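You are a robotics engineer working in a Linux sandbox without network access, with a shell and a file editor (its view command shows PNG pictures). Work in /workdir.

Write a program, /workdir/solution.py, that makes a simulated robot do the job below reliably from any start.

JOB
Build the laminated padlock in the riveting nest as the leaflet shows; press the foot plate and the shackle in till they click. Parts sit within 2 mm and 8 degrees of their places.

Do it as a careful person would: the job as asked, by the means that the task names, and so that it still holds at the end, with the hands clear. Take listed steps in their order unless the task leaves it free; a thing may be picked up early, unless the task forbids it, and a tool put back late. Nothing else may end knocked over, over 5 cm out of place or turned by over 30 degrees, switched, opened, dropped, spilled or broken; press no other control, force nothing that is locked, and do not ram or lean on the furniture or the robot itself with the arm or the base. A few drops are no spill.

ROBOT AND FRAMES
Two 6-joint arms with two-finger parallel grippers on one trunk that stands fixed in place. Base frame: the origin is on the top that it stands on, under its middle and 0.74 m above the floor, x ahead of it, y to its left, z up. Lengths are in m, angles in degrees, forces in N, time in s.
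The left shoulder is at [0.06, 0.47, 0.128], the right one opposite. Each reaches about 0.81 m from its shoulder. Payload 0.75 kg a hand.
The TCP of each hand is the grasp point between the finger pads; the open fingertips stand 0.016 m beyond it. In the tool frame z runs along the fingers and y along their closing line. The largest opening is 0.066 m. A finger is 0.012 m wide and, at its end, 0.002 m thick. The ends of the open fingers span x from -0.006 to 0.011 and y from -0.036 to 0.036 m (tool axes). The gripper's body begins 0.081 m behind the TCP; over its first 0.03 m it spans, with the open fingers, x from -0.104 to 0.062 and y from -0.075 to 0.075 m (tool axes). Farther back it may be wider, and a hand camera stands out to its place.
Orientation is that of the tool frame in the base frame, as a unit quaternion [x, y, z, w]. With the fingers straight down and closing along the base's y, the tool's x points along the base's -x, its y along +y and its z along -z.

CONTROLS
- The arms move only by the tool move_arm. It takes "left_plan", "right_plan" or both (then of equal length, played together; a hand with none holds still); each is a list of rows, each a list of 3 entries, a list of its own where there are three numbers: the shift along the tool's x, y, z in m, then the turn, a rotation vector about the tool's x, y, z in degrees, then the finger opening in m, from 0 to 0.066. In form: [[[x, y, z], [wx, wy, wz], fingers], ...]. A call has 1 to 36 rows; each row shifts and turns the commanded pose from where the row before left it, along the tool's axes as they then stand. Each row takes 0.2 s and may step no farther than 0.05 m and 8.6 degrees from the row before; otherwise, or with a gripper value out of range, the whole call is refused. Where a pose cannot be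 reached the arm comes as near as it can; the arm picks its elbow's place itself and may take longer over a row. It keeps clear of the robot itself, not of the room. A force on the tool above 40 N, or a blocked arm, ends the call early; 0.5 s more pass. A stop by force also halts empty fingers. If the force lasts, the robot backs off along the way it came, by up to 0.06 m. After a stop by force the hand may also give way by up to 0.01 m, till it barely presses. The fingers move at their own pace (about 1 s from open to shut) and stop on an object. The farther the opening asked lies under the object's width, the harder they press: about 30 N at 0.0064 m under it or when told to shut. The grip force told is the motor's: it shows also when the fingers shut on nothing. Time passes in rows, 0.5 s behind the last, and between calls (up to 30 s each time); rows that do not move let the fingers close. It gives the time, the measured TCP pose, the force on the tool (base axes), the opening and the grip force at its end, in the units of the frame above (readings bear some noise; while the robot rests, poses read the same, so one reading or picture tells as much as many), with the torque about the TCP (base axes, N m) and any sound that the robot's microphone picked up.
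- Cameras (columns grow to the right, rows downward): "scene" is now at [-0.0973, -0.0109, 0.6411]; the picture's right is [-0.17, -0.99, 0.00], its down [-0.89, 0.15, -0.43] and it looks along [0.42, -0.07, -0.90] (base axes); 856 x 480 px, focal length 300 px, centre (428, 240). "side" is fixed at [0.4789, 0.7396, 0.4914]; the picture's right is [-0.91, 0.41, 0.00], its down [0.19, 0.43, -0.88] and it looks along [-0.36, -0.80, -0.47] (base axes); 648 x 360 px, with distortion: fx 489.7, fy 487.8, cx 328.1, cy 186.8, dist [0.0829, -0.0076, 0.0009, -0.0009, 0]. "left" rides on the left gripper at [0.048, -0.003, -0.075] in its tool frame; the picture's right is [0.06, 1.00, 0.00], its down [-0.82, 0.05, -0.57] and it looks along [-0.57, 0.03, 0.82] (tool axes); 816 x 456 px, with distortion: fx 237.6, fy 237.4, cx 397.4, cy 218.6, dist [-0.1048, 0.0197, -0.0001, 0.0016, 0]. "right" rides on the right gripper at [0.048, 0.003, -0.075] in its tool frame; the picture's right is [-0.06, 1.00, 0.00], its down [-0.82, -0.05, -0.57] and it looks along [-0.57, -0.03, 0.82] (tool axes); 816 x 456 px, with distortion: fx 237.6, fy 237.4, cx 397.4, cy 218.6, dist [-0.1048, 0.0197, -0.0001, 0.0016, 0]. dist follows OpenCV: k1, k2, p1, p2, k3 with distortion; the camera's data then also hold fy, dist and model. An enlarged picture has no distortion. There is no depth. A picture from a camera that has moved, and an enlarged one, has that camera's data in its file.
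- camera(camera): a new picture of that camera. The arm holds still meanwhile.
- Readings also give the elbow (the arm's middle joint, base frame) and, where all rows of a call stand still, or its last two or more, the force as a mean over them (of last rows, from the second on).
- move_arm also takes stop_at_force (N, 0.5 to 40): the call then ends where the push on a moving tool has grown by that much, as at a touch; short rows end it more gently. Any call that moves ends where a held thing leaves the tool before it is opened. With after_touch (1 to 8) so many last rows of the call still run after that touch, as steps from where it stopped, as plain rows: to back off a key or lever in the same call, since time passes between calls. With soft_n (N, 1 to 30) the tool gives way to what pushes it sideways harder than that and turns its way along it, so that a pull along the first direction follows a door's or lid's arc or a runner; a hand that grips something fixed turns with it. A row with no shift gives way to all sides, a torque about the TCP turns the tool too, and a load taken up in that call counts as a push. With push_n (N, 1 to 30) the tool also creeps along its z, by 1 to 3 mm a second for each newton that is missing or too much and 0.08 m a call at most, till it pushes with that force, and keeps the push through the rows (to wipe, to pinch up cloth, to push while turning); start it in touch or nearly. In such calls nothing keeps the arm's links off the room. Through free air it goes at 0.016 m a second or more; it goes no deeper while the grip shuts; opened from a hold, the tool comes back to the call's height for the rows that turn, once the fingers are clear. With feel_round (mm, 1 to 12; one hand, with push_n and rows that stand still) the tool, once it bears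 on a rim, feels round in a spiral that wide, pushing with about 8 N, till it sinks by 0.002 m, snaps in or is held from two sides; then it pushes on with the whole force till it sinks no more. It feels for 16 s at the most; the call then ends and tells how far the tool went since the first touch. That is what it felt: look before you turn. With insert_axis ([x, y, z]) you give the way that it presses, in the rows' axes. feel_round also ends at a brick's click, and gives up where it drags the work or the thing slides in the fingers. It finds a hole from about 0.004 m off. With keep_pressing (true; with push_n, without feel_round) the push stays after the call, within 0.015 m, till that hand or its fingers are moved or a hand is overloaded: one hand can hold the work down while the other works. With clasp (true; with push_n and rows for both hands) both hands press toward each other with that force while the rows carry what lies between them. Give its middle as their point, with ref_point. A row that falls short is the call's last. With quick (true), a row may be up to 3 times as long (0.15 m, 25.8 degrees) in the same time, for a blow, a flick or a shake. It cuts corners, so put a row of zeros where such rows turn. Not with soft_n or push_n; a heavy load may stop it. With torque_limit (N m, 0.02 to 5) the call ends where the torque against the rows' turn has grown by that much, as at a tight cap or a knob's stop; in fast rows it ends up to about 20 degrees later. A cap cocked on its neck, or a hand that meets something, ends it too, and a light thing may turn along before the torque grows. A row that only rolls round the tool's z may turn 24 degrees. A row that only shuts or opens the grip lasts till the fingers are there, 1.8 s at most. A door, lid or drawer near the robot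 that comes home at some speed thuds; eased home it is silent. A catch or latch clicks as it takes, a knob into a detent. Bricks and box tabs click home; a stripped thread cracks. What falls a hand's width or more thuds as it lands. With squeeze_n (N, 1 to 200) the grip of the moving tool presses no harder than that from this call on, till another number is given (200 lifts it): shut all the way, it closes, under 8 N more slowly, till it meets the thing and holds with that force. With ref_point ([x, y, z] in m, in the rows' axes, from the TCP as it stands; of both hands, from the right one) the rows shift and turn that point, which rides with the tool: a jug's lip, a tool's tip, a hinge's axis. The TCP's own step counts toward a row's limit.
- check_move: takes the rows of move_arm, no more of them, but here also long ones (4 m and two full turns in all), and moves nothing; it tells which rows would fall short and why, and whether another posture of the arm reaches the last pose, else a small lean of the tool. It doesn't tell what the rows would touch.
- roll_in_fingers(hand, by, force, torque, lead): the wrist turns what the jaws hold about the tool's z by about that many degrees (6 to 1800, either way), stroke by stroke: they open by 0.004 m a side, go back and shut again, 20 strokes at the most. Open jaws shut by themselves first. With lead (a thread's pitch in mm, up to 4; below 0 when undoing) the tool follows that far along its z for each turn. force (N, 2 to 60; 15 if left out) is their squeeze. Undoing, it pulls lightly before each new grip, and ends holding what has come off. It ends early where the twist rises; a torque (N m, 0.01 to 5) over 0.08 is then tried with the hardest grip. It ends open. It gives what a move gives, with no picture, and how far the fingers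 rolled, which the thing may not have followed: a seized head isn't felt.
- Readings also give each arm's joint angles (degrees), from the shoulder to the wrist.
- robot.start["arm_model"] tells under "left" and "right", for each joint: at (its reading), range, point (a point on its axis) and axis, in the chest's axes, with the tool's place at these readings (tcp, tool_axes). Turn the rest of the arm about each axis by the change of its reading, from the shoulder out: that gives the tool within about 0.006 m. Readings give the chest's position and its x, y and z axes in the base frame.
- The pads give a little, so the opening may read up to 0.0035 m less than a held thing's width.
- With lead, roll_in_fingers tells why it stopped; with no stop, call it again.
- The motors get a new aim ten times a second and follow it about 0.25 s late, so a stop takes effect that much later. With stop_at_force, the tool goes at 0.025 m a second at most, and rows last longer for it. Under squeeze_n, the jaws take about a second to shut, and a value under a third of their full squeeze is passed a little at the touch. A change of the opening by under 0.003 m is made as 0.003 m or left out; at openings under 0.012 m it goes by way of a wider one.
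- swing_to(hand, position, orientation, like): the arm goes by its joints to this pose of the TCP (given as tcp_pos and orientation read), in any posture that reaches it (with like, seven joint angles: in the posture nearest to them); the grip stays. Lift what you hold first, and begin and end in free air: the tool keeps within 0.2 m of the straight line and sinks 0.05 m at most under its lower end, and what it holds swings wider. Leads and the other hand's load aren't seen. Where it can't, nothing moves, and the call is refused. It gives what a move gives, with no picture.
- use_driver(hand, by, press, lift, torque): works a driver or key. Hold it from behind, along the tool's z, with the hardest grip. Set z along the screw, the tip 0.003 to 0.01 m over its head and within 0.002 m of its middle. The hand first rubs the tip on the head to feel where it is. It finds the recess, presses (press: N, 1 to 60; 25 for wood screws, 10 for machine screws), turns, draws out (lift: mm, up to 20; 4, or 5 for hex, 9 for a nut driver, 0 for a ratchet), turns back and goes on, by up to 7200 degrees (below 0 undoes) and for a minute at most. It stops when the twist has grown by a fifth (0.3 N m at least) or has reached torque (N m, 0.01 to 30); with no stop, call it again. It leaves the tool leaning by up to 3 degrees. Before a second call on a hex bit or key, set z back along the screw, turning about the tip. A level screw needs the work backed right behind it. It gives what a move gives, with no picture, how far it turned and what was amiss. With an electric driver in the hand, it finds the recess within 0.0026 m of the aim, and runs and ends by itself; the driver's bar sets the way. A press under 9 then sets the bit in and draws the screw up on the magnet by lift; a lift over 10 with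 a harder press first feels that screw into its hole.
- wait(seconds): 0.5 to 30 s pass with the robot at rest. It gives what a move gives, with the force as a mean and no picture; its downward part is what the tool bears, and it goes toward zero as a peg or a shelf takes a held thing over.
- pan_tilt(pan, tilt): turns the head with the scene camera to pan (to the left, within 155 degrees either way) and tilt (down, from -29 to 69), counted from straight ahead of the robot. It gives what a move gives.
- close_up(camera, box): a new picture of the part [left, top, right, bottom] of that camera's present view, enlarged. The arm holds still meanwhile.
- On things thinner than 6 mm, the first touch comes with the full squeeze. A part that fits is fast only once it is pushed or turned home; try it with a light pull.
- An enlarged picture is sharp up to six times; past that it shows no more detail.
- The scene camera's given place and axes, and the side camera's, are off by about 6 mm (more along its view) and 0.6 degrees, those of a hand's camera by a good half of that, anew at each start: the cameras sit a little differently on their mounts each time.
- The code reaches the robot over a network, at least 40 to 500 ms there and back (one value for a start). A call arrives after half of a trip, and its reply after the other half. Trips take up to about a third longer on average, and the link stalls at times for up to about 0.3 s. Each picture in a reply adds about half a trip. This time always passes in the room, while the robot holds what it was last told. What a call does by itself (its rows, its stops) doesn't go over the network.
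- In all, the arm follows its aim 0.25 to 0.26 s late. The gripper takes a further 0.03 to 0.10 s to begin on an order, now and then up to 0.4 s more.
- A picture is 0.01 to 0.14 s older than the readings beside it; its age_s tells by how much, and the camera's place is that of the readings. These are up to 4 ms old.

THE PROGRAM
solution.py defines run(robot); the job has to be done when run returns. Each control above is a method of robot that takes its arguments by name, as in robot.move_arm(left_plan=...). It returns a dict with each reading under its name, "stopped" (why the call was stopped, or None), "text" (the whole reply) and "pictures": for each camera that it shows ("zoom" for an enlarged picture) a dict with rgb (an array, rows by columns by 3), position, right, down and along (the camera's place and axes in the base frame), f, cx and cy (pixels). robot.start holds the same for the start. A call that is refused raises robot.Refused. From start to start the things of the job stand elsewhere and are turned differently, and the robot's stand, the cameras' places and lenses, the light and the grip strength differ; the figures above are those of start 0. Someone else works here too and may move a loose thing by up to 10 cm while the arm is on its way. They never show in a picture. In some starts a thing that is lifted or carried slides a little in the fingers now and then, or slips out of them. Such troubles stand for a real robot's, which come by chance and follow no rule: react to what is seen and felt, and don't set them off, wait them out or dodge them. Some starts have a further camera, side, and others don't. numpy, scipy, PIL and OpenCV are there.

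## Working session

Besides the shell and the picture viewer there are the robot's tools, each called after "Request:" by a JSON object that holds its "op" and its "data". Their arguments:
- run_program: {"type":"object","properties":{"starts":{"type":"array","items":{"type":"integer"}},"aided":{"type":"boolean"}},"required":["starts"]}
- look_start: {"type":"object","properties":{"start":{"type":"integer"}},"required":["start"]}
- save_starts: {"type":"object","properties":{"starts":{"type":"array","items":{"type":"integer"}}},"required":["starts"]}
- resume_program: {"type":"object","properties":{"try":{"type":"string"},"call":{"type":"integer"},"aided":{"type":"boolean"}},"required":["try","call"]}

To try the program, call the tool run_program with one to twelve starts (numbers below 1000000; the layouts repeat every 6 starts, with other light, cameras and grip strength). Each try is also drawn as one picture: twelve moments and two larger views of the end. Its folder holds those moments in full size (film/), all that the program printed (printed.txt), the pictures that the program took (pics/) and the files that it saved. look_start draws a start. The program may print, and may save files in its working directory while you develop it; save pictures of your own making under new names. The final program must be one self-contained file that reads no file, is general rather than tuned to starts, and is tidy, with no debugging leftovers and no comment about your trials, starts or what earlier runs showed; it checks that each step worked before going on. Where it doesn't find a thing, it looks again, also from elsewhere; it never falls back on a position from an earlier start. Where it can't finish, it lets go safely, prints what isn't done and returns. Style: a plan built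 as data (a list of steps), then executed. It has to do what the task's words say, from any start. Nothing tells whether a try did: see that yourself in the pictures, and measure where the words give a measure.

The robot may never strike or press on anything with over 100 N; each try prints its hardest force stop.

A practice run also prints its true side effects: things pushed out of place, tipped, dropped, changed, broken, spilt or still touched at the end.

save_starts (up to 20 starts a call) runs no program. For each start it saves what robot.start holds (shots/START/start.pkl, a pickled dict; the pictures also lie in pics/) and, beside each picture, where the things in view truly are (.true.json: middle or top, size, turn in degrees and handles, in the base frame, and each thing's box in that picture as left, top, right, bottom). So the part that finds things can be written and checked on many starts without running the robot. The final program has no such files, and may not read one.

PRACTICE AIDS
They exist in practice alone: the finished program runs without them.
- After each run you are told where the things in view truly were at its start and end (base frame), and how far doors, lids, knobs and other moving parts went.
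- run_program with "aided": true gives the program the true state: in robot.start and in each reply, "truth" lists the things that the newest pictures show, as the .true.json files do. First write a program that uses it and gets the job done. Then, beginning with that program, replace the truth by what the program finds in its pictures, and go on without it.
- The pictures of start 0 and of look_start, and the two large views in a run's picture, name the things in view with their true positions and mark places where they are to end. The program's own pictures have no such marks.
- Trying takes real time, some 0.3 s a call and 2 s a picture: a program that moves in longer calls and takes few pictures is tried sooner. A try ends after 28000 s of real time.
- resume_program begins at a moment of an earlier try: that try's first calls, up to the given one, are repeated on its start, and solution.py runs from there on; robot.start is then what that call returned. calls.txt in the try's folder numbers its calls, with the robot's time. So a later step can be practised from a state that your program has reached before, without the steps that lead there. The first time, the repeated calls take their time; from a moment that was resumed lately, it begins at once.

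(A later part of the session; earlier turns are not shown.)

```bash
cd /workdir && wc -l src/*.py w/dev.py && cat src/e_job.py
```

```text
  109 src/a_geom.py
  170 src/b_shapes.py
  151 src/c_vision.py
  226 src/d_arm.py
  577 src/e_job.py
   98 w/dev.py
 1331 total
# ---------------------------------------------------------------- the plan

@dataclass
class Step:
    action: str
    kind: str = ""
    z: float = 0.0          # height of the part's underside when it is home
    x: float = 0.0          # its place along the lock
    square: bool = False    # first centre what stands in the plate below
    shake: bool = False     # centre what stands in this plate before letting go


PLAN = [
    Step("survey"),
    Step("calibrate"),
    Step("put", "bumper", 14),
    Step("put", "foot plate", 16.5),
    Step("press", "foot plate", 16.5),
    Step("put", "bore plate", 20.5),
    Step("put", "bore plate", 24.5),
    Step("put", "core", 20.5),
    Step("put", "bore plate", 28.5, shake=True),
    Step("put", "bore plate", 32.5),
    Step("put", "latch plate", 36.5),
    Step("put", "cam", 36.5),
    Step("put", "dog", 36.5, x=10.4),
    Step("put", "dog", 36.5, x=-10.4),
    Step("put", "latch plate", 40.5, square=True, shake=True),
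    Step("put", "latch plate", 44.5),
    Step("put", "shackle plate", 48.5),
    Step("put", "shackle plate", 52.5),
    Step("put", "shackle", 38),
    Step("press", "shackle", 38),
    Step("clear"),
]


@dataclass
class Grasp:
    hand: np.ndarray        # the hand's pose in the part's frame
    width: float
    builds: bool = True     # if not, the part is set down elsewhere and taken anew


@dataclass
class Handling:
    grasps: list
    guide: str              # the thing that it goes into
    mouth: float            # the height at which its underside gets there
    within: float           # how closely it is aimed
    proud: float = 0.0      # how far it stands above its place till it is pressed
    squeeze: float = 200


def with_leans(*grasps, builds=False):
    return [*grasps, *(Grasp(raised(grasp.hand, abs(lean) / 15) @ frame(turn=(0, lean, 0)), grasp.width, builds)
                       for grasp in grasps for lean in (20, -20, 33, -33))]


def crosswise(z, width):
    return Grasp(upright(z=z, yaw=90), width, False)


PLATE = Handling(with_leans(Grasp(upright(z=0.5), 32), crosswise(0.5, 64)), "nest", 60, 0.7)
HANDLING = {
    "bumper": Handling(with_leans(Grasp(upright(z=6.5), 37), Grasp(upright(33.5, 0, 6.5, 90), 2, False)),
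                       "nest", 19, 0.6, squeeze=15),
    "foot plate": Handling(with_leans(Grasp(upright(z=22, yaw=68.2), 58.4), Grasp(upright(z=22, yaw=-68.2), 58.4),
                                      Grasp(upright(z=0.7), 32, False)), "bumper", 26, 0.4, proud=1.2),
    "bore plate": PLATE,
    "latch plate": PLATE,
    "shackle plate": PLATE,
    "core": Handling(with_leans(Grasp(upright(z=9.5), 19), crosswise(9.5, 14)), "bore plate", 28.5, 0.5),
    "cam": Handling(with_leans(Grasp(upright(z=5.5), 10), crosswise(5.5, 12)), "latch plate", 40.5, 0.4),
    "dog": Handling(with_leans(Grasp(upright(1, 0, 5.5), 14), crosswise(5.5, 8)), "latch plate", 40.5, 0.4),
    "shackle": Handling(with_leans(Grasp(upright(z=60), 9.5), builds=True), "nest", 56.5, 0.6, proud=1.2),
}


# ---------------------------------------------------------------- the bench

RACK, STAND = 18.0, 6.0     # heights at which the plates and the shackle wait
CLEAR = 130.0               # what is carried clears everything at this height
SEEN = 0.55                 # the least score of a thing that is there
TILES = list(product((50, 280), (225, -225)))


class Setback(Exception):
    """A step didn't work and may be tried again."""


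@dataclass(eq=False)
class Part:
    kind: str
    pose: np.ndarray

    def solid(self, margin=0.5):
        return carry(self.pose, SHAPES[self.kind].box(margin))

    def body(self):
        """Like solid, without what stands out of its top."""
        shape = SHAPES[self.kind]
        return carry(self.pose, shape.box(0.5) * (1, 1, shape.level / shape.size[2]))

    def top(self):
        a, b, h = SHAPES[self.kind].size
        return carry(self.pose, slab(a / 2, b / 2, h))


def slab(a, b, z):
    """Points all over a level rectangle."""
    return np.array([(x, y, z) for x in np.linspace(-a, a, int(a / 3) + 2) for y in np.linspace(-b, b, int(b / 3) + 2)])


def column(x, y, *tiers):
    """Points round an upright stack of cylinders, each given by its radius and its heights."""
    return np.array([(x + r * np.cos(a), y + r * np.sin(a), z) for r, low, high in tiers
                     for z in np.arange(low, high + 1, 15) for a in np.radians(np.arange(0, 360, 10))])


def waiting(kind):
    """The shape that a part has while it waits, and the heights at which it may lie."""
    if kind == "shackle":
        return "stand", [STAND]
    return kind, [RACK, 0.0] if HANDLING.get(kind) is PLATE else [0.0]


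def at_height(pose, eye, z):
    """The pose moved along the line of sight to another height."""
    return frame((pose[:3, 3] - eye) * (z - pose[2, 3]) / (pose[2, 3] - eye[2])) @ pose


def identify(views, counts, known):
    """Finds so many parts of each kind in overviews of the bench, the large ones first."""
    found = []
    for large in (True, False):
        taken, candidates = [part.solid(4) for part in known + found], []
        for (view, middle, reach), kind in product(views, +counts):
            name, heights = waiting(kind)
            shape = SHAPES[name]
            if (shape.size[0] > 30) != large:
                continue
            yaws, cell, count = (np.arange(0, 180, 6), 1.5, 6) if large else (np.arange(0, 180, 15), 1.0, 4)
            for rough in view.search(shape, upright(*middle, heights[0]), reach, yaws, cell, taken, count):
                if rough.score > 0.2:
                    turns = np.arange(-6, 7, 3) if large else np.arange(-90, 90, 6)
                    closer = view.search(shape, rough.pose, 5, turns, 0.55 * cell, taken)[0]
                    fitted = view.fit(shape, closer.pose, (2, 2, 0.3, 0.2, 0.2, 3), taken, tries=2)
                    candidates.append(((closer.score + fitted.score) / 2, Part(kind, levelled(fitted.pose))))
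        for score, part in sorted(candidates, key=lambda candidate: -candidate[0]):
            apart = all(np.hypot(*gap(part.pose, other.pose)[:2]) > (25 if large else 8) for other in found)
            if score > 0.52 and apart and sum(other.kind == part.kind for other in found) < counts[part.kind]:
                found.append(part)
    return found


def clearance(poses, opening, points):
    """The least distance between points and a hand at these poses."""
    solids = [hull(solid) for solid in (finger(opening, 1), finger(opening, -1), BODY)]
    return min(outside(carry(inverse(pose), points), faces).min() for pose in poses for faces in solids)


# ---------------------------------------------------------------- the job

@dataclass
class Load:
    part: Part              # as it lay when it was taken
    grasp: Grasp
    held: np.ndarray        # its pose in the hand's frame


class Job:
    def __init__(self, robot):
        self.link = Link(robot)
        self.arms = [Arm(self.link, name) for name in ("left", "right")]
        self.arm, self.load = self.arms[0], None
        self.nest, self.loose, self.built, self.clicked = None, [], [], set()
        self.rests = np.zeros((0, 3))       # points on the racks and the stand
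        self.posts = np.vstack([column(0, 0, (50, 15, 105), (25, 120, 300))]
                               + [column(*arm.chain.points[0, :2], (108, 15, 15), (72, 30, 240)) for arm in self.arms])

    def perform(self, step):
        """Carries out a step, starting afresh after a setback."""
        for attempt in range(6):
            try:
                if attempt:
                    self.clear(step)
                return getattr(self, step.action)(step, attempt)
            except (Setback, self.link.robot.Refused) as trouble:
                print(f"{step.action} {step.kind}: {trouble}")
        raise Setback("tried too often")

    # moving about

    def obstacles(self, but=None):
        return np.vstack([self.posts, self.rests] + [part.top() for part in self.loose + self.built if part is not but])

    def travel(self, goal):
        """Goes up, across to above a pose and round the robot's own posts."""
        arm = self.arm
        height = CLEAR + (max(0, -self.load.held[2, 3]) if self.load else 0)
        if arm.pose()[2, 3] < height - 15:
            arm.move(raised(arm.pose(), height - arm.pose()[2, 3]))
        start, end = arm.angles(), arm.solve(raised(goal, max(0, height - goal[2, 3])))

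        def room(*vias):
            stops = [start, *vias, end]
            path = np.vstack([np.linspace(a, b, 8)[1:-1] for a, b in zip(stops, stops[1:])])
            return clearance([arm.pose(angles) for angles in path], WIDE, self.posts)

        needed = min(25, clearance([arm.pose(start), arm.pose(end)], WIDE, self.posts) - 3)
        if room() < needed:
            vias = [(start + end) / 2 + (waist, 0, 0, 0, 0, share * (end - start)[5])
                    for waist in (0, 8, -8, 16, -16, 30, -30) for share in (0, 0.5, -0.5)]
            arm.go(max(vias, key=lambda via: min(room(via), needed + 15)))
        arm.go(end)

    def park(self):
        self.travel(upright(300, 470 * self.arm.side, 200, 180))

    def use(self, arm):
        if arm is not self.arm:
            self.park()
            self.arm = arm

    def natural(self, pose):
        """The pose or its half turn, whichever has the camera's side toward the shoulder."""
        return facing(pose, self.arm.chain.polar(pose)[0] + 180)

    def clear(self, step=None, attempt=0):
        """Puts back what is held and takes both hands out of the way."""
        if self.load and self.holding():
            self.set_down(self.load.part.pose)
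        self.load = None
        for self.arm in sorted(self.arms, key=lambda arm: arm is not self.arm):
            self.park()
            self.arm.grip(WIDE)

    # looking

    def missing(self):
        return Counter(step.kind for step in PLAN if step.action == "put") - Counter(part.kind for part in self.built)

    def head_views(self, pan):
        self.link.call("pan_tilt", pan=pan, tilt=66)
        lens = self.link.call("camera", camera="scene")["pictures"]["scene"]
        for x, y in TILES:
            tile = carry(inverse(camera_pose(lens)), corners((x - 140, y - 245, 0), (x + 140, y + 245, 0)))
            picture = self.link.close_up("scene", lens, tile)
            yield View(picture, camera_pose(picture)), (x, y), (130, 240)

    def hand_views(self):
        for arm, x, y in product(self.arms, (280, 130), (280, 90)):
            self.use(arm)
            self.travel(self.natural(upright(x, y * arm.side, 190, 90)))
            middle = (x - 20, y * arm.side)
            yield arm.look(carry(upright(*middle), slab(150, 130, 0))), middle, (150, 130)

    def survey(self, step=None, attempt=0, kind=None):
        """Finds the nest and the loose parts, looking from elsewhere too till that kind is among them."""
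        self.clear()
        counts = self.missing() + Counter(nest=int(self.nest is None))
        known = self.built + ([] if self.nest is None else [Part("nest", self.nest)])
        for pan in (0, 30, -30, None):
            views = list(self.hand_views() if pan is None else self.head_views(pan))
            found = identify(views, counts, known)
            if any(part.kind == (kind or "nest") for part in found):
                break
        else:
            raise Setback(f"no {kind or 'nest'} in sight")
        self.loose = [part for part in found if part.kind != "nest"]
        if self.nest is None:
            self.nest = next(part.pose for part in found if part.kind == "nest")
            self.rests = np.vstack([carry(self.nest, slab(61, 37, 19))] + [
                carry(part.pose, slab(55, 25, 18) if part.kind == "shackle" else slab(32, 45, -6))
                for part in self.loose if part.pose[2, 3] > 3])

    def find(self, name, guess, spread, reach, turn):
        """Looks for a shape by the hand's camera."""
        shape = SHAPES[name]
        view = self.arm.look(carry(guess, shape.box(reach + 4)))
        rough = view.search(shape, guess, reach, np.arange(-turn, turn + 1, 3), 1.0 if shape.size[0] > 30 else 0.6)[0]
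        return view.fit(shape, rough.pose, spread, tries=36)

    def calibrate(self, step, attempt):
        """Each arm learns what its readings are off by, from seeing the empty nest from several sides."""
        for arm in sorted(self.arms, key=lambda arm: arm is not self.arm):
            self.use(arm)
            nest, count = self.natural(self.nest), 0
            for k, (x, y, z, yaw) in enumerate([(30, 20, 135, 0), (40, 25, 115, 55), (40, -5, 115, -55), (15, 5, 70, 0)]):
                goal = upright(nest[0, 3] + x, nest[1, 3] + y * arm.side, z, yaw_of(nest) + yaw * arm.side)
                if k == 0:
                    self.travel(goal)
                    if not arm.find_fingers():
                        raise Setback("the camera doesn't see the fingers")
                elif k < 3 or count:
                    arm.move(goal)
                match = (self.find("nest", nest, (3, 3, 3, 2, 2, 2), 8, 3) if count > 1 else
                         self.find("nest", nest, (5, 5, 8, 4, 4, 4), 35, 12))
                if match.score > 0.5:
                    arm.learn(match.pose, nest, (0.5, 0.5, 0.5, 0.3, 0.3, 0.3))
                    count += 1
            if count < 2:
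                raise Setback("the hand's camera doesn't find the nest")

    def view_nest(self):
        """A picture of the nest, what hides parts of it, and where the nest is in it."""
        view = self.arm.look(carry(self.nest, corners((-62, -38, 15), (62, 38, 50))))
        solids = [Part(self.load.part.kind, self.arm.pose() @ self.load.held).body()] if self.load else []
        match = view.fit(SHAPES["nest"], self.nest, (1.5, 1.5, 1.5, 0.5, 0.5, 1),
                         solids + [part.body() for part in self.built])
        return view, solids, match.pose if match.score > SEEN else self.nest

    # taking a part

    def choices(self, kind):
        """The ways to take a part of this kind, the safest first."""
        options = []
        for part in (part for part in self.loose if part.kind == kind):
            points = self.obstacles(but=part)
            for arm, grasp, flip in product(self.arms, HANDLING[kind].grasps, (0, 180)):
                hand = part.pose @ upright(yaw=flip) @ grasp.hand
                bearing, distance = arm.chain.polar(hand)
                roll = abs(wrap(yaw_of(hand) - bearing - 180))
                if distance < 620 and roll < 165:
                    room = clearance([hand], min(grasp.width + 16, WIDE), points)
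                    behind = max(0, -100 - carry(hand, BODY)[:, 0].min())
                    cost = (4 * max(0, 5 - room) + 20 * (not grasp.builds) + tilt_of(hand) / 4
                            + roll / 30 + distance / 50 + behind / 8 + (arm is not self.arm))
                    options.append((cost, arm, part, flip, grasp))
        return [option[1:] for option in sorted(options, key=lambda option: option[0])]

    def sight_loose(self, part, pose, far):
        """Where a loose part lies. A large one that lies flat also tells the arm its height and lean."""
        name, heights = waiting(part.kind)
        shape, arm = SHAPES[name], self.arm
        large, reach, turn = shape.size[0] > 30, 22 if far else 4, 12 if far else 3
        spread = (2.5, 2.5, 2.5, 1.2, 1.2, 3) if large else (2, 2, 1.2, 0.6, 0.6, 3)
        view, matches = arm.look(carry(pose, shape.box(reach + 4))), []
        for z in heights if far else [pose[2, 3]]:
            rough = view.search(shape, levelled(pose, z), reach, np.arange(-turn, turn + 1, 3), 1.0 if large else 0.6)
            matches.append(view.fit(shape, rough[0].pose, spread))
        match = best_of(matches)
        if match.score < SEEN:
            raise Setback("it isn't where it was")
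        z = min(heights, key=lambda height: abs(height - match.pose[2, 3]))
        if large and abs(z - match.pose[2, 3]) < 5 and tilt_of(match.pose) < 3:
            from_hand = inverse(arm.pose()) @ match.pose
            arm.learn(match.pose, levelled(match.pose, z), (50, 50, 0.5, 0.35, 0.35, 50))
            return levelled(arm.pose() @ from_hand)
        return levelled(match.pose)

    def holding(self):
        return -3.5 < self.arm.width() - self.load.grasp.width < 2 and self.arm.width() > 0.5

    def take(self, part, flip, grasp):
        arm, pose = self.arm, part.pose @ upright(yaw=flip)
        arm.grip(WIDE)
        self.travel(pose @ grasp.hand @ upright(x=10))
        pose = self.sight_loose(part, pose, True)
        arm.move(raised(pose @ grasp.hand, max(SHAPES[part.kind].size[2] + 12, 25) - grasp.hand[2, 3]))
        pose = self.sight_loose(part, pose, False)
        arm.grip(grasp.width + 16)
        if arm.land(pose @ grasp.hand, (0.8, 0.6, 0.5))[2] > 2:
            raise Setback("the fingers don't get down beside it")
        arm.rest()
        arm.grip(0, squeeze_n=HANDLING[part.kind].squeeze)
        miss = twist(inverse(pose @ grasp.hand) @ arm.pose())[:3] * (1, 0, 1)
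        self.load = Load(Part(part.kind, pose), grasp, inverse(grasp.hand @ frame(miss)))
        self.loose.remove(part)
        if not self.holding():
            arm.grip(grasp.width + 16)
            raise Setback("the fingers didn't close on it")
        arm.move(raised(arm.pose(), 25), free=False)

    def set_down(self, pose):
        arm, load = self.arm, self.load
        goal = pose @ inverse(load.held)
        self.travel(goal)
        arm.land(raised(goal, 22 if load.part.kind == "shackle" else 3), (1, 1, 1))
        arm.move(goal, free=False)
        self.let_go()
        self.loose.append(Part(load.part.kind, pose))

    def let_go(self):
        arm, width = self.arm, self.load.grasp.width
        arm.rest()
        arm.grip(width + (14 if width < 25 else 34))
        self.load = None
        arm.move(raised(arm.pose(), 30), free=False)

    def free_place(self):
        """A place on the bench with room round it, turned to suit the arm."""
        points, side = self.obstacles()[:, :2], self.arm.side
        x, y = max(product(range(140, 281, 20), range(side * 80, side * 301, side * 20)), key=lambda at: min(
            np.linalg.norm(points - at, axis=1).min(), 75) - np.hypot(at[0] - 200, at[1] - side * 200) / 20)
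        return upright(x, y, 0, self.arm.chain.polar(upright(x, y))[0] + 180)

    def fetch(self, kind):
        """Takes a part of this kind in a grip that it can be built in with."""
        for _ in range(3):
            for arm, part, flip, grasp in self.choices(kind)[:12]:
                self.use(arm)
                try:
                    self.take(part, flip, grasp)
                    break
                except self.link.robot.Refused:
                    if self.load:
                        raise
            else:
                raise Setback("none is in reach")
            if grasp.builds:
                return
            place = self.free_place()
            self.set_down(facing(place, yaw_of(place) - yaw_of(grasp.hand)))
        raise Setback("found no good grip")

    # building it in

    def measure_load(self):
        """Looks at how the part sits in the fingers."""
        arm, load = self.arm, self.load
        if not self.holding():
            raise Setback("it slipped out of the fingers")
        shape, guess, spread = SHAPES[load.part.kind], arm.pose() @ load.held, (1.5, 1.5, 1.5, 1.5, 1.5, 1.5)
        view = arm.look(carry(guess, shape.box(7)))
        match = view.fit(shape, guess, spread)
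        if match.score < 0.75:
            slides = [arm.pose() @ frame((0, 0, drop), (0, pitch, 0)) @ load.held
                      for drop, pitch in product((0, -3, -6, 3), (0, -7, 7, -14, 14))]
            rough = sorted((view.search(shape, slid, 8, [0], 0.6)[0] for slid in slides), key=lambda found: -found.score)
            match = best_of([match] + [view.fit(shape, found.pose, spread, tries=12) for found in rough[:4]])
        if match.score < SEEN:
            raise Setback("it can't be made out in the fingers")
        load.held = inverse(arm.pose()) @ match.pose

    def find_seat(self, step):
        """Where the part is to go, as the hand's camera sees it from where it is."""
        view, solids, nest = self.view_nest()
        guide = next((part for part in self.built[::-1] if part.kind == HANDLING[step.kind].guide), None)
        if guide:
            later = [part.body() for part in self.built[self.built.index(guide) + 1:]]
            guess = nest @ inverse(self.nest) @ guide.pose
            match = view.fit(SHAPES[guide.kind], guess, (0.6, 0.6, 0.6, 0.3, 0.3, 0.6), solids + later)
            nest = (match.pose if match.score > SEEN else guess) @ upright(z=-guide.pose[2, 3])
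        return facing(levelled(nest @ upright(step.x, 0, step.z)), yaw_of(self.arm.pose() @ self.load.held))

    def above(self, seat):
        """How far the part in the fingers is above its seat."""
        return (self.arm.pose() @ self.load.held)[2, 3] - seat[2, 3]

    def enter(self, step):
        """Brings the part over its seat and a little way in."""
        arm, handling = self.arm, HANDLING[step.kind]
        mouth, seat = handling.mouth - step.z, self.nest @ upright(step.x, 0, step.z)
        ends = [seat @ upright(yaw=flip) for flip in (0, 180)]
        seat = max(ends, key=lambda end: min(clearance([end @ inverse(self.load.held)], 40, self.posts), 40)
                   - abs(wrap(yaw_of(end @ inverse(self.load.held)) - arm.chain.polar(end)[0] - 180)) / 5)
        self.travel(seat @ inverse(self.load.held))
        for k in range(9):
            if k % 3 == 0:
                arm.move(raised(seat, mouth + 12) @ inverse(self.load.held))
                self.measure_load()
                seat = self.find_seat(step)
            aside = (k > 2) * 0.5 * np.array([np.cos(2.4 * k), np.sin(2.4 * k)])
            touching = arm.solve(seat @ upright(*aside, mouth) @ inverse(self.load.held))
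            arm.land(arm.pose(arm.lowered(touching, -2)), (handling.within, handling.within, 0.8))
            arm.sink(min(mouth, 5) + 2)
            if not self.holding():
                raise Setback("it slipped out of the fingers")
            if self.above(seat) < mouth - 1.8:
                return seat
        raise Setback("it doesn't go in")

    def lower(self, step, seat):
        """Takes the part down to where it can be let go, easing it past what stands up from below."""
        arm, handling = self.arm, HANDLING[step.kind]
        stop = max(27 - step.z, 1.8 if step.shake else 0.3) if handling is PLATE else handling.proud + 0.6
        for k in range(8):
            if self.above(seat) > stop + 0.7:
                arm.move(raised(seat, stop) @ inverse(self.load.held), free=False)
            if self.above(seat) < stop + 1.4:
                if step.shake:
                    arm.shake(1.5)
                return
            if k % 2 and not step.square:
                arm.shake(1 + k / 4, press=2)
            else:
                arm.sink(-3)
                arm.shake(1 + k / 8)
        arm.move(raised(seat, handling.mouth - step.z + 5) @ inverse(self.load.held), free=False)
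        raise Setback("it doesn't go down")

    def inspect(self, step):
        """The part's pose if it is at or over its place."""
        arm, seat = self.arm, self.nest @ upright(step.x, 0, step.z)
        shape = SHAPES[step.kind]
        goal = self.natural(self.nest) @ upright(z=max(step.z + shape.size[2] + 18, 70))
        if np.hypot(*gap(arm.pose(), goal)[:2]) > 30:
            self.travel(goal)
        arm.move(goal)
        arm.grip(WIDE)
        view, _, nest = self.view_nest()
        seen = nest @ inverse(self.nest)
        if step.kind == "shackle":
            view = arm.look(carry(seat, shape.box(6)))
        match = view.fit(shape, seen @ seat, (0.7, 0.7, 3, 2, 2, 1.5), tries=36)
        return inverse(seen) @ match.pose if match.score > SEEN else None

    def is_home(self, step, pose):
        if pose is None:
            return False
        miss = twist(inverse(self.nest @ upright(step.x, 0, step.z)) @ pose)
        return np.hypot(*miss[:2]) < 2 and -2.5 < miss[2] < 2 + HANDLING[step.kind].proud and np.hypot(*miss[3:5]) < 4

    def jiggle(self, part):
        """Lifts a plate a little on its rivets and shakes it, which centres what stands in it."""
        arm, goal = self.arm, self.natural(levelled(part.pose)) @ upright(z=1.5)
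        self.travel(goal)
        arm.grip(50)
        arm.land(goal, (1, 0.6, 0.5))
        arm.rest()
        arm.grip(0, squeeze_n=10)
        arm.sink(-1)
        arm.shake(1.5)
        arm.rest()
        arm.grip(WIDE)
        arm.move(raised(goal, 30), free=False)

    def put(self, step, attempt):
        clicks = self.link.clicks
        pose = self.inspect(step) if attempt else None
        if not self.is_home(step, pose):
            if step.square:
                self.jiggle(next(part for part in self.built[::-1] if part.kind == step.kind))
            if attempt or all(part.kind != step.kind for part in self.loose):
                self.survey(kind=step.kind)
            self.fetch(step.kind)
            self.lower(step, self.enter(step))
            self.let_go()
            pose = self.inspect(step)
        if self.link.clicks > clicks:
            self.clicked.add(step.kind)
        if not self.is_home(step, pose):
            raise Setback("it doesn't sit in its place")
        self.built.append(Part(step.kind, levelled(pose, step.z)))

    def press(self, step, attempt):
        """Presses on the part's middle with the fingertips till it clicks."""
        if step.kind in self.clicked:
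            return
        arm, clicks = self.arm, self.link.clicks
        top = self.natural(self.built[-1].pose) @ (upright(z=72) if step.kind == "shackle" else upright(3, 0, 4))
        if attempt:
            self.travel(top)
        arm.grip(4)
        arm.land(raised(top, 3.5), (1, 0.5, 1))
        arm.sink(4)
        for force in (10, 18, 25, 30):
            if self.link.clicks == clicks:
                arm.rows(np.zeros((6, 6)), push_n=force)
        arm.move(raised(top, 45), free=False)
        arm.grip(WIDE)
        if self.link.clicks == clicks:
            raise Setback("it doesn't click")
        self.clicked.add(step.kind)


def run(robot):
    job = Job(robot)
    for number, step in enumerate(PLAN):
        try:
            job.perform(step)
        except Setback:
            print("Not done:", ", ".join(f"{rest.action} {rest.kind}".strip() for rest in PLAN[number:-1]))
            return
    print("The padlock is built.")
```

```bash
cd /workdir && cat src/d_arm.py && cat w/dev.py mk.sh
```

```text
# ---------------------------------------------------------------- the robot

HAND = frame((2.5, 0, 16), (180, 0, 0))     # the hand's frame in the tool's
WIDE = 66.0
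BODY = np.array([(x, side * y, z) for x, y in ((-104, 20), (-20, 75), (20, 75), (64, 25))
                 for side in (1, -1) for z in (97, 200)], float)


class Link:
    """The robot with its latest readings."""

    def __init__(self, robot):
        self.robot, self.state, self.clicks = robot, dict(robot.start), 0

    def call(self, control, **arguments):
        reply = getattr(self.robot, control)(**arguments)
        self.state.update(reply)
        self.clicks += any(sound in str(reply.get("heard")) for sound in ("snap", "click"))
        return reply

    def close_up(self, camera, lens, points):
        """An enlarged picture that takes in these points of the camera's frame."""
        matrix = np.array([[lens["f"], 0, lens["cx"]], [0, lens.get("fy", lens["f"]), lens["cy"]], [0, 0, 1]])
        bent = np.array(lens.get("dist", np.zeros(5)), float)
        pixels = cv2.projectPoints(points, np.zeros(3), np.zeros(3), matrix, bent)[0][:, 0]
        size = np.array(lens["rgb"].shape[1::-1], float) - 1
        half = size / 2 * np.clip((np.ptp(pixels, axis=0) / size).max(), 1 / 6, 0.95)
        middle = np.clip((pixels.min(axis=0) + pixels.max(axis=0)) / 2, half, size - half)
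        box = np.maximum(np.r_[middle - half, middle + half], 0).tolist()
        return self.call("close_up", camera=camera, box=box)["pictures"]["zoom"]


def camera_pose(picture):
    return from_axes(np.c_[picture["right"], picture["down"], picture["along"]],
                     1000 * np.array(picture["position"]))


class Chain:
    """Where an arm's six joints put its hand."""
    JOINTS = [0, 1, 3, 4, 5, 6]

    def __init__(self, model, chest):
        self.home = np.array(model["at"])[self.JOINTS]
        self.points = 1000 * (np.array(model["point"])[self.JOINTS] + chest)
        self.axes = unit(np.array(model["axis"])[self.JOINTS])
        self.hand = from_axes(np.array(model["tool_axes"]).T, 1000 * (np.array(model["tcp"]) + chest)) @ HAND

    def pose_and_rates(self, angles):
        pose, axes, points = np.eye(4), [], []
        for axis, point, turn in zip(self.axes, self.points, angles - self.home):
            axes.append(pose[:3, :3] @ axis)
            points.append(carry(pose, point))
            joint = frame(turn=axis * turn)
            joint[:3, 3] = point - joint[:3, :3] @ point
            pose = pose @ joint
        pose = pose @ self.hand
        return pose, np.c_[np.radians(np.cross(axes, pose[:3, 3] - points)), axes].T

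    def pose(self, angles):
        return self.pose_and_rates(angles)[0]

    def solve(self, goal, angles):
        for _ in range(40):
            pose, rates = self.pose_and_rates(angles)
            step = np.linalg.solve(rates.T @ rates + 1e-4 * np.eye(6), rates.T @ gap(pose, goal))
            angles = angles + step / max(1, np.abs(step).max() / 20)
            if np.abs(step).max() < 1e-4:
                break
        return angles

    def polar(self, pose):
        """Bearing and distance of a pose, seen from the shoulder."""
        x, y = pose[:2, 3] - self.points[0, :2]
        return np.degrees(np.arctan2(y, x)), np.hypot(x, y)


class Arm:
    """One arm with its camera.

    Its joints sag, and stick till their aim is some way ahead of them. The arm keeps track of
    both, and of what its readings are off by, so that moves are given as true poses.
    """
    STILL = np.array([0.03, 0.04, 0.06, 0.15, 0.1, 0.15])       # smaller joint moves are left out
    RUN_UP = np.array([0.7, -1.3, -1.3, 0, 0, 1.5])             # enough to get every joint sliding
    DOUBT = np.array([2, 0.7, 0.7, 3, 3, 3, 1, 1, 1.5, 0.6, 0.6, 0.6, 6, 6, 4])

    def __init__(self, link, name):
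        self.link, self.name, self.side = link, name, 1 if name == "left" else -1
        self.chain = Chain(link.state["arm_model"][name], np.array(link.state["chest position"]))
        self.lens = link.state["pictures"][name]
        self.mount = inverse(self.reading()) @ camera_pose(self.lens)
        self.error = np.zeros(15)       # of the six joints, the hand's pose and the shoulder's place
        self.sightings = []
        self.lead = np.zeros((2, 6))    # what each joint needs beyond the rule, going down and going up
        self.opening = WIDE
        self.aim = self.aim_for(self.angles(), np.zeros(6))

    def reading(self):
        state = self.link.state
        return from_axes(Rotation.from_quat(state[self.name + "_orientation"]).as_matrix(),
                         1000 * np.array(state[self.name + "_tcp_pos"])) @ HAND

    def angles(self):
        return self.chain.solve(self.reading(), np.array(self.link.state[self.name + "_joint angles"])[Chain.JOINTS])

    def width(self):
        return 1000 * self.link.state[self.name + "_opening"]

    def pose(self, angles=None):
        joints, shift, turn, shoulder = np.split(self.error, [6, 9, 12])
        angles = self.angles() if angles is None else angles
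        return frame(shoulder) @ self.chain.pose(angles + joints) @ frame(shift, turn)

    def solve(self, goal):
        """The joint readings that bring the hand to a pose."""
        joints, shift, turn, shoulder = np.split(self.error, [6, 9, 12])
        bearing = self.chain.polar(goal)[0]
        waist, roll = np.sign(self.chain.axes[[0, 5], 2]) * (bearing, wrap(yaw_of(goal) - bearing - 180))
        goal = frame(-shoulder) @ goal @ inverse(frame(shift, turn))
        return self.chain.solve(goal, np.array([waist, 10, 100, 0, 70, roll])) - joints

    def learn(self, seen, truly, spread):
        """Takes in that what it sees at one pose truly stands at another, within this spread."""
        self.sightings.append((self.angles(), inverse(self.pose()) @ seen, truly, np.array(spread, float)))
        for _ in range(3):
            rows, misses = [np.diag(1 / self.DOUBT)], [-self.error / self.DOUBT]
            for angles, from_hand, place, allowed in self.sightings:
                hand = self.pose(angles)
                rates = np.c_[self.chain.pose_and_rates(angles + self.error[:6])[1],
                              np.kron(np.eye(2), hand[:3, :3]), np.eye(6, 3)]
                rates[:3] += np.radians(np.cross(rates[3:].T, hand[:3, :3] @ from_hand[:3, 3])).T
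                miss = gap(hand @ from_hand, place)
                weight = 1 / np.sqrt(allowed ** 2 + (miss / 2) ** 2)
                rows.append(rates * weight[:, None])
                misses.append(miss * weight)
            self.error = self.error + np.linalg.lstsq(np.vstack(rows), np.hstack(misses), rcond=None)[0]

    def aim_for(self, angles, sense):
        """The aim that brings each joint to its angle going up (1) or down (-1), or holds it there (0)."""
        sag = -self.chain.pose_and_rates(angles)[1][2] * (0, 0.125, 0.09, 0, 0, 0)
        slack = np.array([0.17, 0.05, 0.05, 0.12, 0.15, 0.2]) + 0.6 * np.abs(sag)
        return angles - sag + sense * slack + ((1 - sense) * self.lead[0] + (1 + sense) * self.lead[1]) / 2

    def swing(self, aim):
        tool = self.chain.pose(aim) @ inverse(HAND)
        self.aim = aim
        return self.link.call("swing_to", hand=self.name, position=(tool[:3, 3] / 1000).tolist(),
                              orientation=Rotation.from_matrix(tool[:3, :3]).as_quat().tolist(),
                              like=np.insert(aim, 2, 0).tolist())["stopped"]

    def go(self, angles, free=True):
        """Brings the joints to these readings. In free air it learns from how far they miss."""
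        way = angles - self.angles()
        sense = np.sign(way) * (np.abs(way) > self.STILL)
        stopped = self.swing(self.aim_for(angles, sense))
        if free and not stopped:
            miss = np.clip(angles - self.angles(), -0.5, 0.5) * (np.abs(way) > 0.3)
            self.lead += 0.4 * miss * np.array([sense < 0, sense > 0])

    def move(self, goal, free=True):
        self.go(self.solve(goal), free)

    def rest(self):
        """Takes the strain off all joints where they stand."""
        self.swing(self.aim_for(self.angles(), np.zeros(6)))

    def land(self, goal, within, tries=4):
        """Comes down to a pose with a run-up, till it is within these distances along the hand's axes."""
        angles = self.solve(goal)
        rates, run_up = self.chain.pose_and_rates(angles)[1], self.RUN_UP.copy()
        run_up[3:5] = -np.linalg.solve(rates[:2, 3:5], rates[:2] @ run_up)
        run_up *= max(1.0, 11 / max(rates[2] @ run_up, 4))
        for _ in range(tries):
            self.go(angles + run_up)
            self.go(angles)
            miss = twist(inverse(goal) @ self.pose())[:3]
            if np.all(np.abs(miss) < within):
                break
        return miss

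    def lowered(self, angles, by):
        """The readings with the hand that much lower by the shoulder alone."""
        return angles - np.eye(6)[1] * by / self.chain.pose_and_rates(angles)[1][2, 1]

    def sink(self, by):
        """Moves down by the shoulder alone, which keeps the hand on its way better than all joints do."""
        self.swing(self.aim_for(self.lowered(self.angles(), by), np.eye(6)[1] * np.sign(by)))

    def shake(self, radius, press=0.0):
        """Runs the fingertips twice round a small level circle, pressing down by so much."""
        middle, aims = self.lowered(self.angles(), press), []
        rates = np.linalg.norm(self.chain.pose_and_rates(middle)[1][:2], axis=0) + 1e-6
        for k in range(17):
            way = np.array([np.cos(k * np.pi / 4), 0, 0, 0, np.sin(k * np.pi / 4), 0]) * (k < 16)
            aims.append(self.aim_for(middle + way * radius / rates, way + np.eye(6)[1] * np.sign(press)))
        tools = [self.chain.pose(aim) for aim in [self.aim, *aims]]
        self.rows([twist(HAND @ inverse(before) @ after @ inverse(HAND)) for before, after in zip(tools, tools[1:])])
        self.aim = aims[-1]

    def rows(self, steps, **options):
        """Plays shifts and turns, given in the tool's axes."""
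        plan = [[(step[:3] / 1000).tolist(), step[3:].tolist(), self.opening / 1000] for step in steps]
        self.link.call("move_arm", **{self.name + "_plan": plan}, **options)

    def grip(self, opening, **options):
        self.opening = float(np.clip(opening, 0, WIDE))
        self.rows(np.zeros((1, 6)), **options)

    def look(self, points):
        """A close-up of points given in the base frame."""
        picture = self.link.close_up(self.name, self.lens, carry(inverse(self.pose() @ self.mount), points))
        return View(picture, self.pose() @ self.mount,
                    [carry(self.pose(), finger(self.width(), side, 0.7)) for side in (1, -1)])

    def find_fingers(self):
        """Measures where the camera sits from how it sees the open fingers."""
        shape, hand = fingers(self.width()), self.pose()
        view = self.look(carry(hand, corners((-15, -45, -5), (10, 45, 20))))
        view.solids = []
        rough = best_of(view.search(shape, hand @ upright(z=z), 9, [0], 0.5)[0] for z in range(-8, 9, 2))
        match = view.fit(shape, rough.pose, (2, 2, 2, 0.7, 0.7, 0.7), tries=12)
        if match.score > 0.4:
            self.mount = inverse(match.pose) @ view.camera
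        return match.score > 0.4




# ---- development hooks
import pickle, time, sys, traceback
LOG=[];NP=[0];BASE=[0];VERBOSE=[]
np.set_printoptions(precision=1,suppress=True,linewidth=200)
def ncalls(): return BASE[0]+sum(l['t']=='call' for l in LOG)
def say(*a): VERBOSE.append('%d '%ncalls()+' '.join(str(x) for x in a))
_call=Link.call
def call(self,control,**kw):
    try: r=_call(self,control,**kw)
    except self.robot.Refused as e:
        say('REFUSED',control,e);LOG.append(dict(t='refused',control=control,kw=kw));raise
    if r['pictures']: NP[0]+=1
    LOG.append(dict(t='call',control=control,kw={k:v for k,v in kw.items() if not k.endswith('_plan')},npic=NP[0],r={k:v for k,v in r.items() if k not in('pictures','text') and (k!='truth' or r['pictures'])}))
    if r['stopped']: say('STOPPED',r['stopped']);print('STOPPED',ncalls(),r['stopped'])
    if r.get('heard'): say('HEARD',r['heard'])
    return r
Link.call=call
_go=Arm.go
def go(self,angles,free=True):
    q0=self.angles();lead=self.lead.copy()
    _go(self,angles,free)
    LOG.append(dict(t='move',arm=self.name,q0=q0,goal=angles,q=self.angles(),aim=self.aim.copy(),lead=lead,free=free,miss=twist(inverse(self.pose(angles))@self.pose()),n=ncalls()))
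Arm.go=go
_vinit=View.__init__
def vinit(self,picture,camera,solids=()):
    _vinit(self,picture,camera,solids);self.n=ncalls();self.key=(picture['f'],picture['cx'],picture['cy'],list(picture['position']))
View.__init__=vinit
_fit=View.fit
def fit(self,shape,guess,spread,solids=(),tries=24):
    m=_fit(self,shape,guess,spread,solids,tries);tag=sys._getframe(1).f_code.co_name
    kind=next((k for k,s in SHAPES.items() if s is shape),'fingers')
    LOG.append(dict(t='sight',kind=kind,guess=guess,pose=m.pose,score=m.score,sol=[*self.solids,*solids],camera=self.camera,spread=spread,tag=tag,n=self.n,key=self.key))
    if tag!='identify': say(' ',tag,kind,'%.2f'%m.score,twist(inverse(guess)@m.pose))
    return m
View.fit=fit
def traced(cls,name,fmt):
    f=getattr(cls,name)
    def g(self,*a,**k):
        r=f(self,*a,**k);t=fmt(self,r,*a,**k)
        if t is not None: say(' ',name,t)
        return r
    setattr(cls,name,g)
traced(Arm,'land',lambda s,r,*a,**k:r)
traced(Arm,'shake',lambda s,r,*a,**k:(a,k))
traced(Job,'above',lambda s,r,seat:twist(inverse(seat)@s.arm.pose()@s.load.held))
traced(Job,'holding',lambda s,r:None if r else 'NO %.1f'%s.arm.width())
traced(Job,'measure_load',lambda s,r:(twist(s.load.held@s.load.grasp.hand),round(s.arm.width(),1)))
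traced(Job,'survey',lambda s,r,*a,**k:' '.join('%s(%d,%d,%d)'%(p.kind[:2]+p.kind[-2:],*p.pose[:2,3],yaw_of(p.pose)) for p in [Part('nest',s.nest)]+s.loose))
traced(Job,'calibrate',lambda s,r,*a:[x.error for x in s.arms])
_take=Job.take
def take(self,part,flip,grasp):
    h=part.pose@upright(yaw=flip)@grasp.hand;b,d=self.arm.chain.polar(h)
    say('TAKE',self.arm.name,part.kind,part.pose[:2,3],'r%d roll%d lean%d'%(d,wrap(yaw_of(h)-b-180),tilt_of(h)),'w',grasp.width,grasp.builds,'room %.0f'%clearance([h],min(grasp.width+16,WIDE),self.obstacles(part)))
    _take(self,part,flip,grasp)
Job.take=take
_setback=Setback.__init__
def setback(self,*a): say('SETBACK',*a);_setback(self,*a)
Setback.__init__=setback
def enc(o,memo):
    if isinstance(o,(Job,Link,Arm,Chain,Part,Load,Grasp)):
        if id(o) in memo: return('REF',id(o))
        memo.add(id(o));return('OBJ',id(o),type(o).__name__,{k:enc(v,memo) for k,v in o.__dict__.items() if k!='robot'})
    if isinstance(o,dict): return {k:(np.zeros(v.shape[:2]+(0,)) if k=='rgb' else enc(v,memo)) for k,v in o.items() if k not in('truth','text')}
    if isinstance(o,list): return [enc(v,memo) for v in o]
    return o
def dec(o,memo):
    if isinstance(o,tuple) and o and isinstance(o[0],str):
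        if o[0]=='REF': return memo[o[1]]
        if o[0]=='OBJ':
            x=memo[o[1]]=object.__new__(globals()[o[2]]);x.__dict__.update({k:dec(v,memo) for k,v in o[3].items()});return x
    if isinstance(o,dict): return {k:dec(v,memo) for k,v in o.items()}
    if isinstance(o,list): return [dec(v,memo) for v in o]
    return o
STATES={}
_perform=Job.perform
def perform(self,step):
    i=[k for k,s in enumerate(PLAN) if s is step][0]
    if i<FIRST[0] or i>LAST[0]: return
    STATES[i]=(ncalls(),pickle.dumps(enc(self,set())));say('STEP',i,step.action,step.kind,step.z,'t=%d cpu=%d'%(self.link.state['clock'],time.process_time()))
    _perform(self,step)
Job.perform=perform
FIRST=[0];LAST=[99];RESUME=[None]
_init=Job.__init__
def init(self,robot):
    if not RESUME[0]: return _init(self,robot)
    run_,i=RESUME[0];n,blob=pickle.load(open('/workdir/runs/%s/log.pkl'%run_,'rb'))['states'][i]
    self.__dict__.update(dec(pickle.loads(blob),{}).__dict__);self.link.robot=robot;BASE[0]=n;FIRST[0]=i
    print('restored clock',self.link.state['clock'],robot.start['clock'])
Job.__init__=init
_run=run
def run(robot):
    try: _run(robot)
    except Exception: say(traceback.format_exc());print(traceback.format_exc()[-500:])
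    finally:
        pickle.dump(dict(log=LOG,states=STATES,start={k:v for k,v in robot.start.items() if k!='pictures'}),open('log.pkl','wb'))
        open('trace.txt','w').write('\n'.join(VERBOSE)+'\n')
#!/bin/bash
# usage: mk.sh file...   (library + dev hooks + experiment)
cd /workdir; cat src/[a-e]_*.py w/dev.py "$@" > solution.py; python3 -c "import ast;ast.parse(open('solution.py').read())"
```

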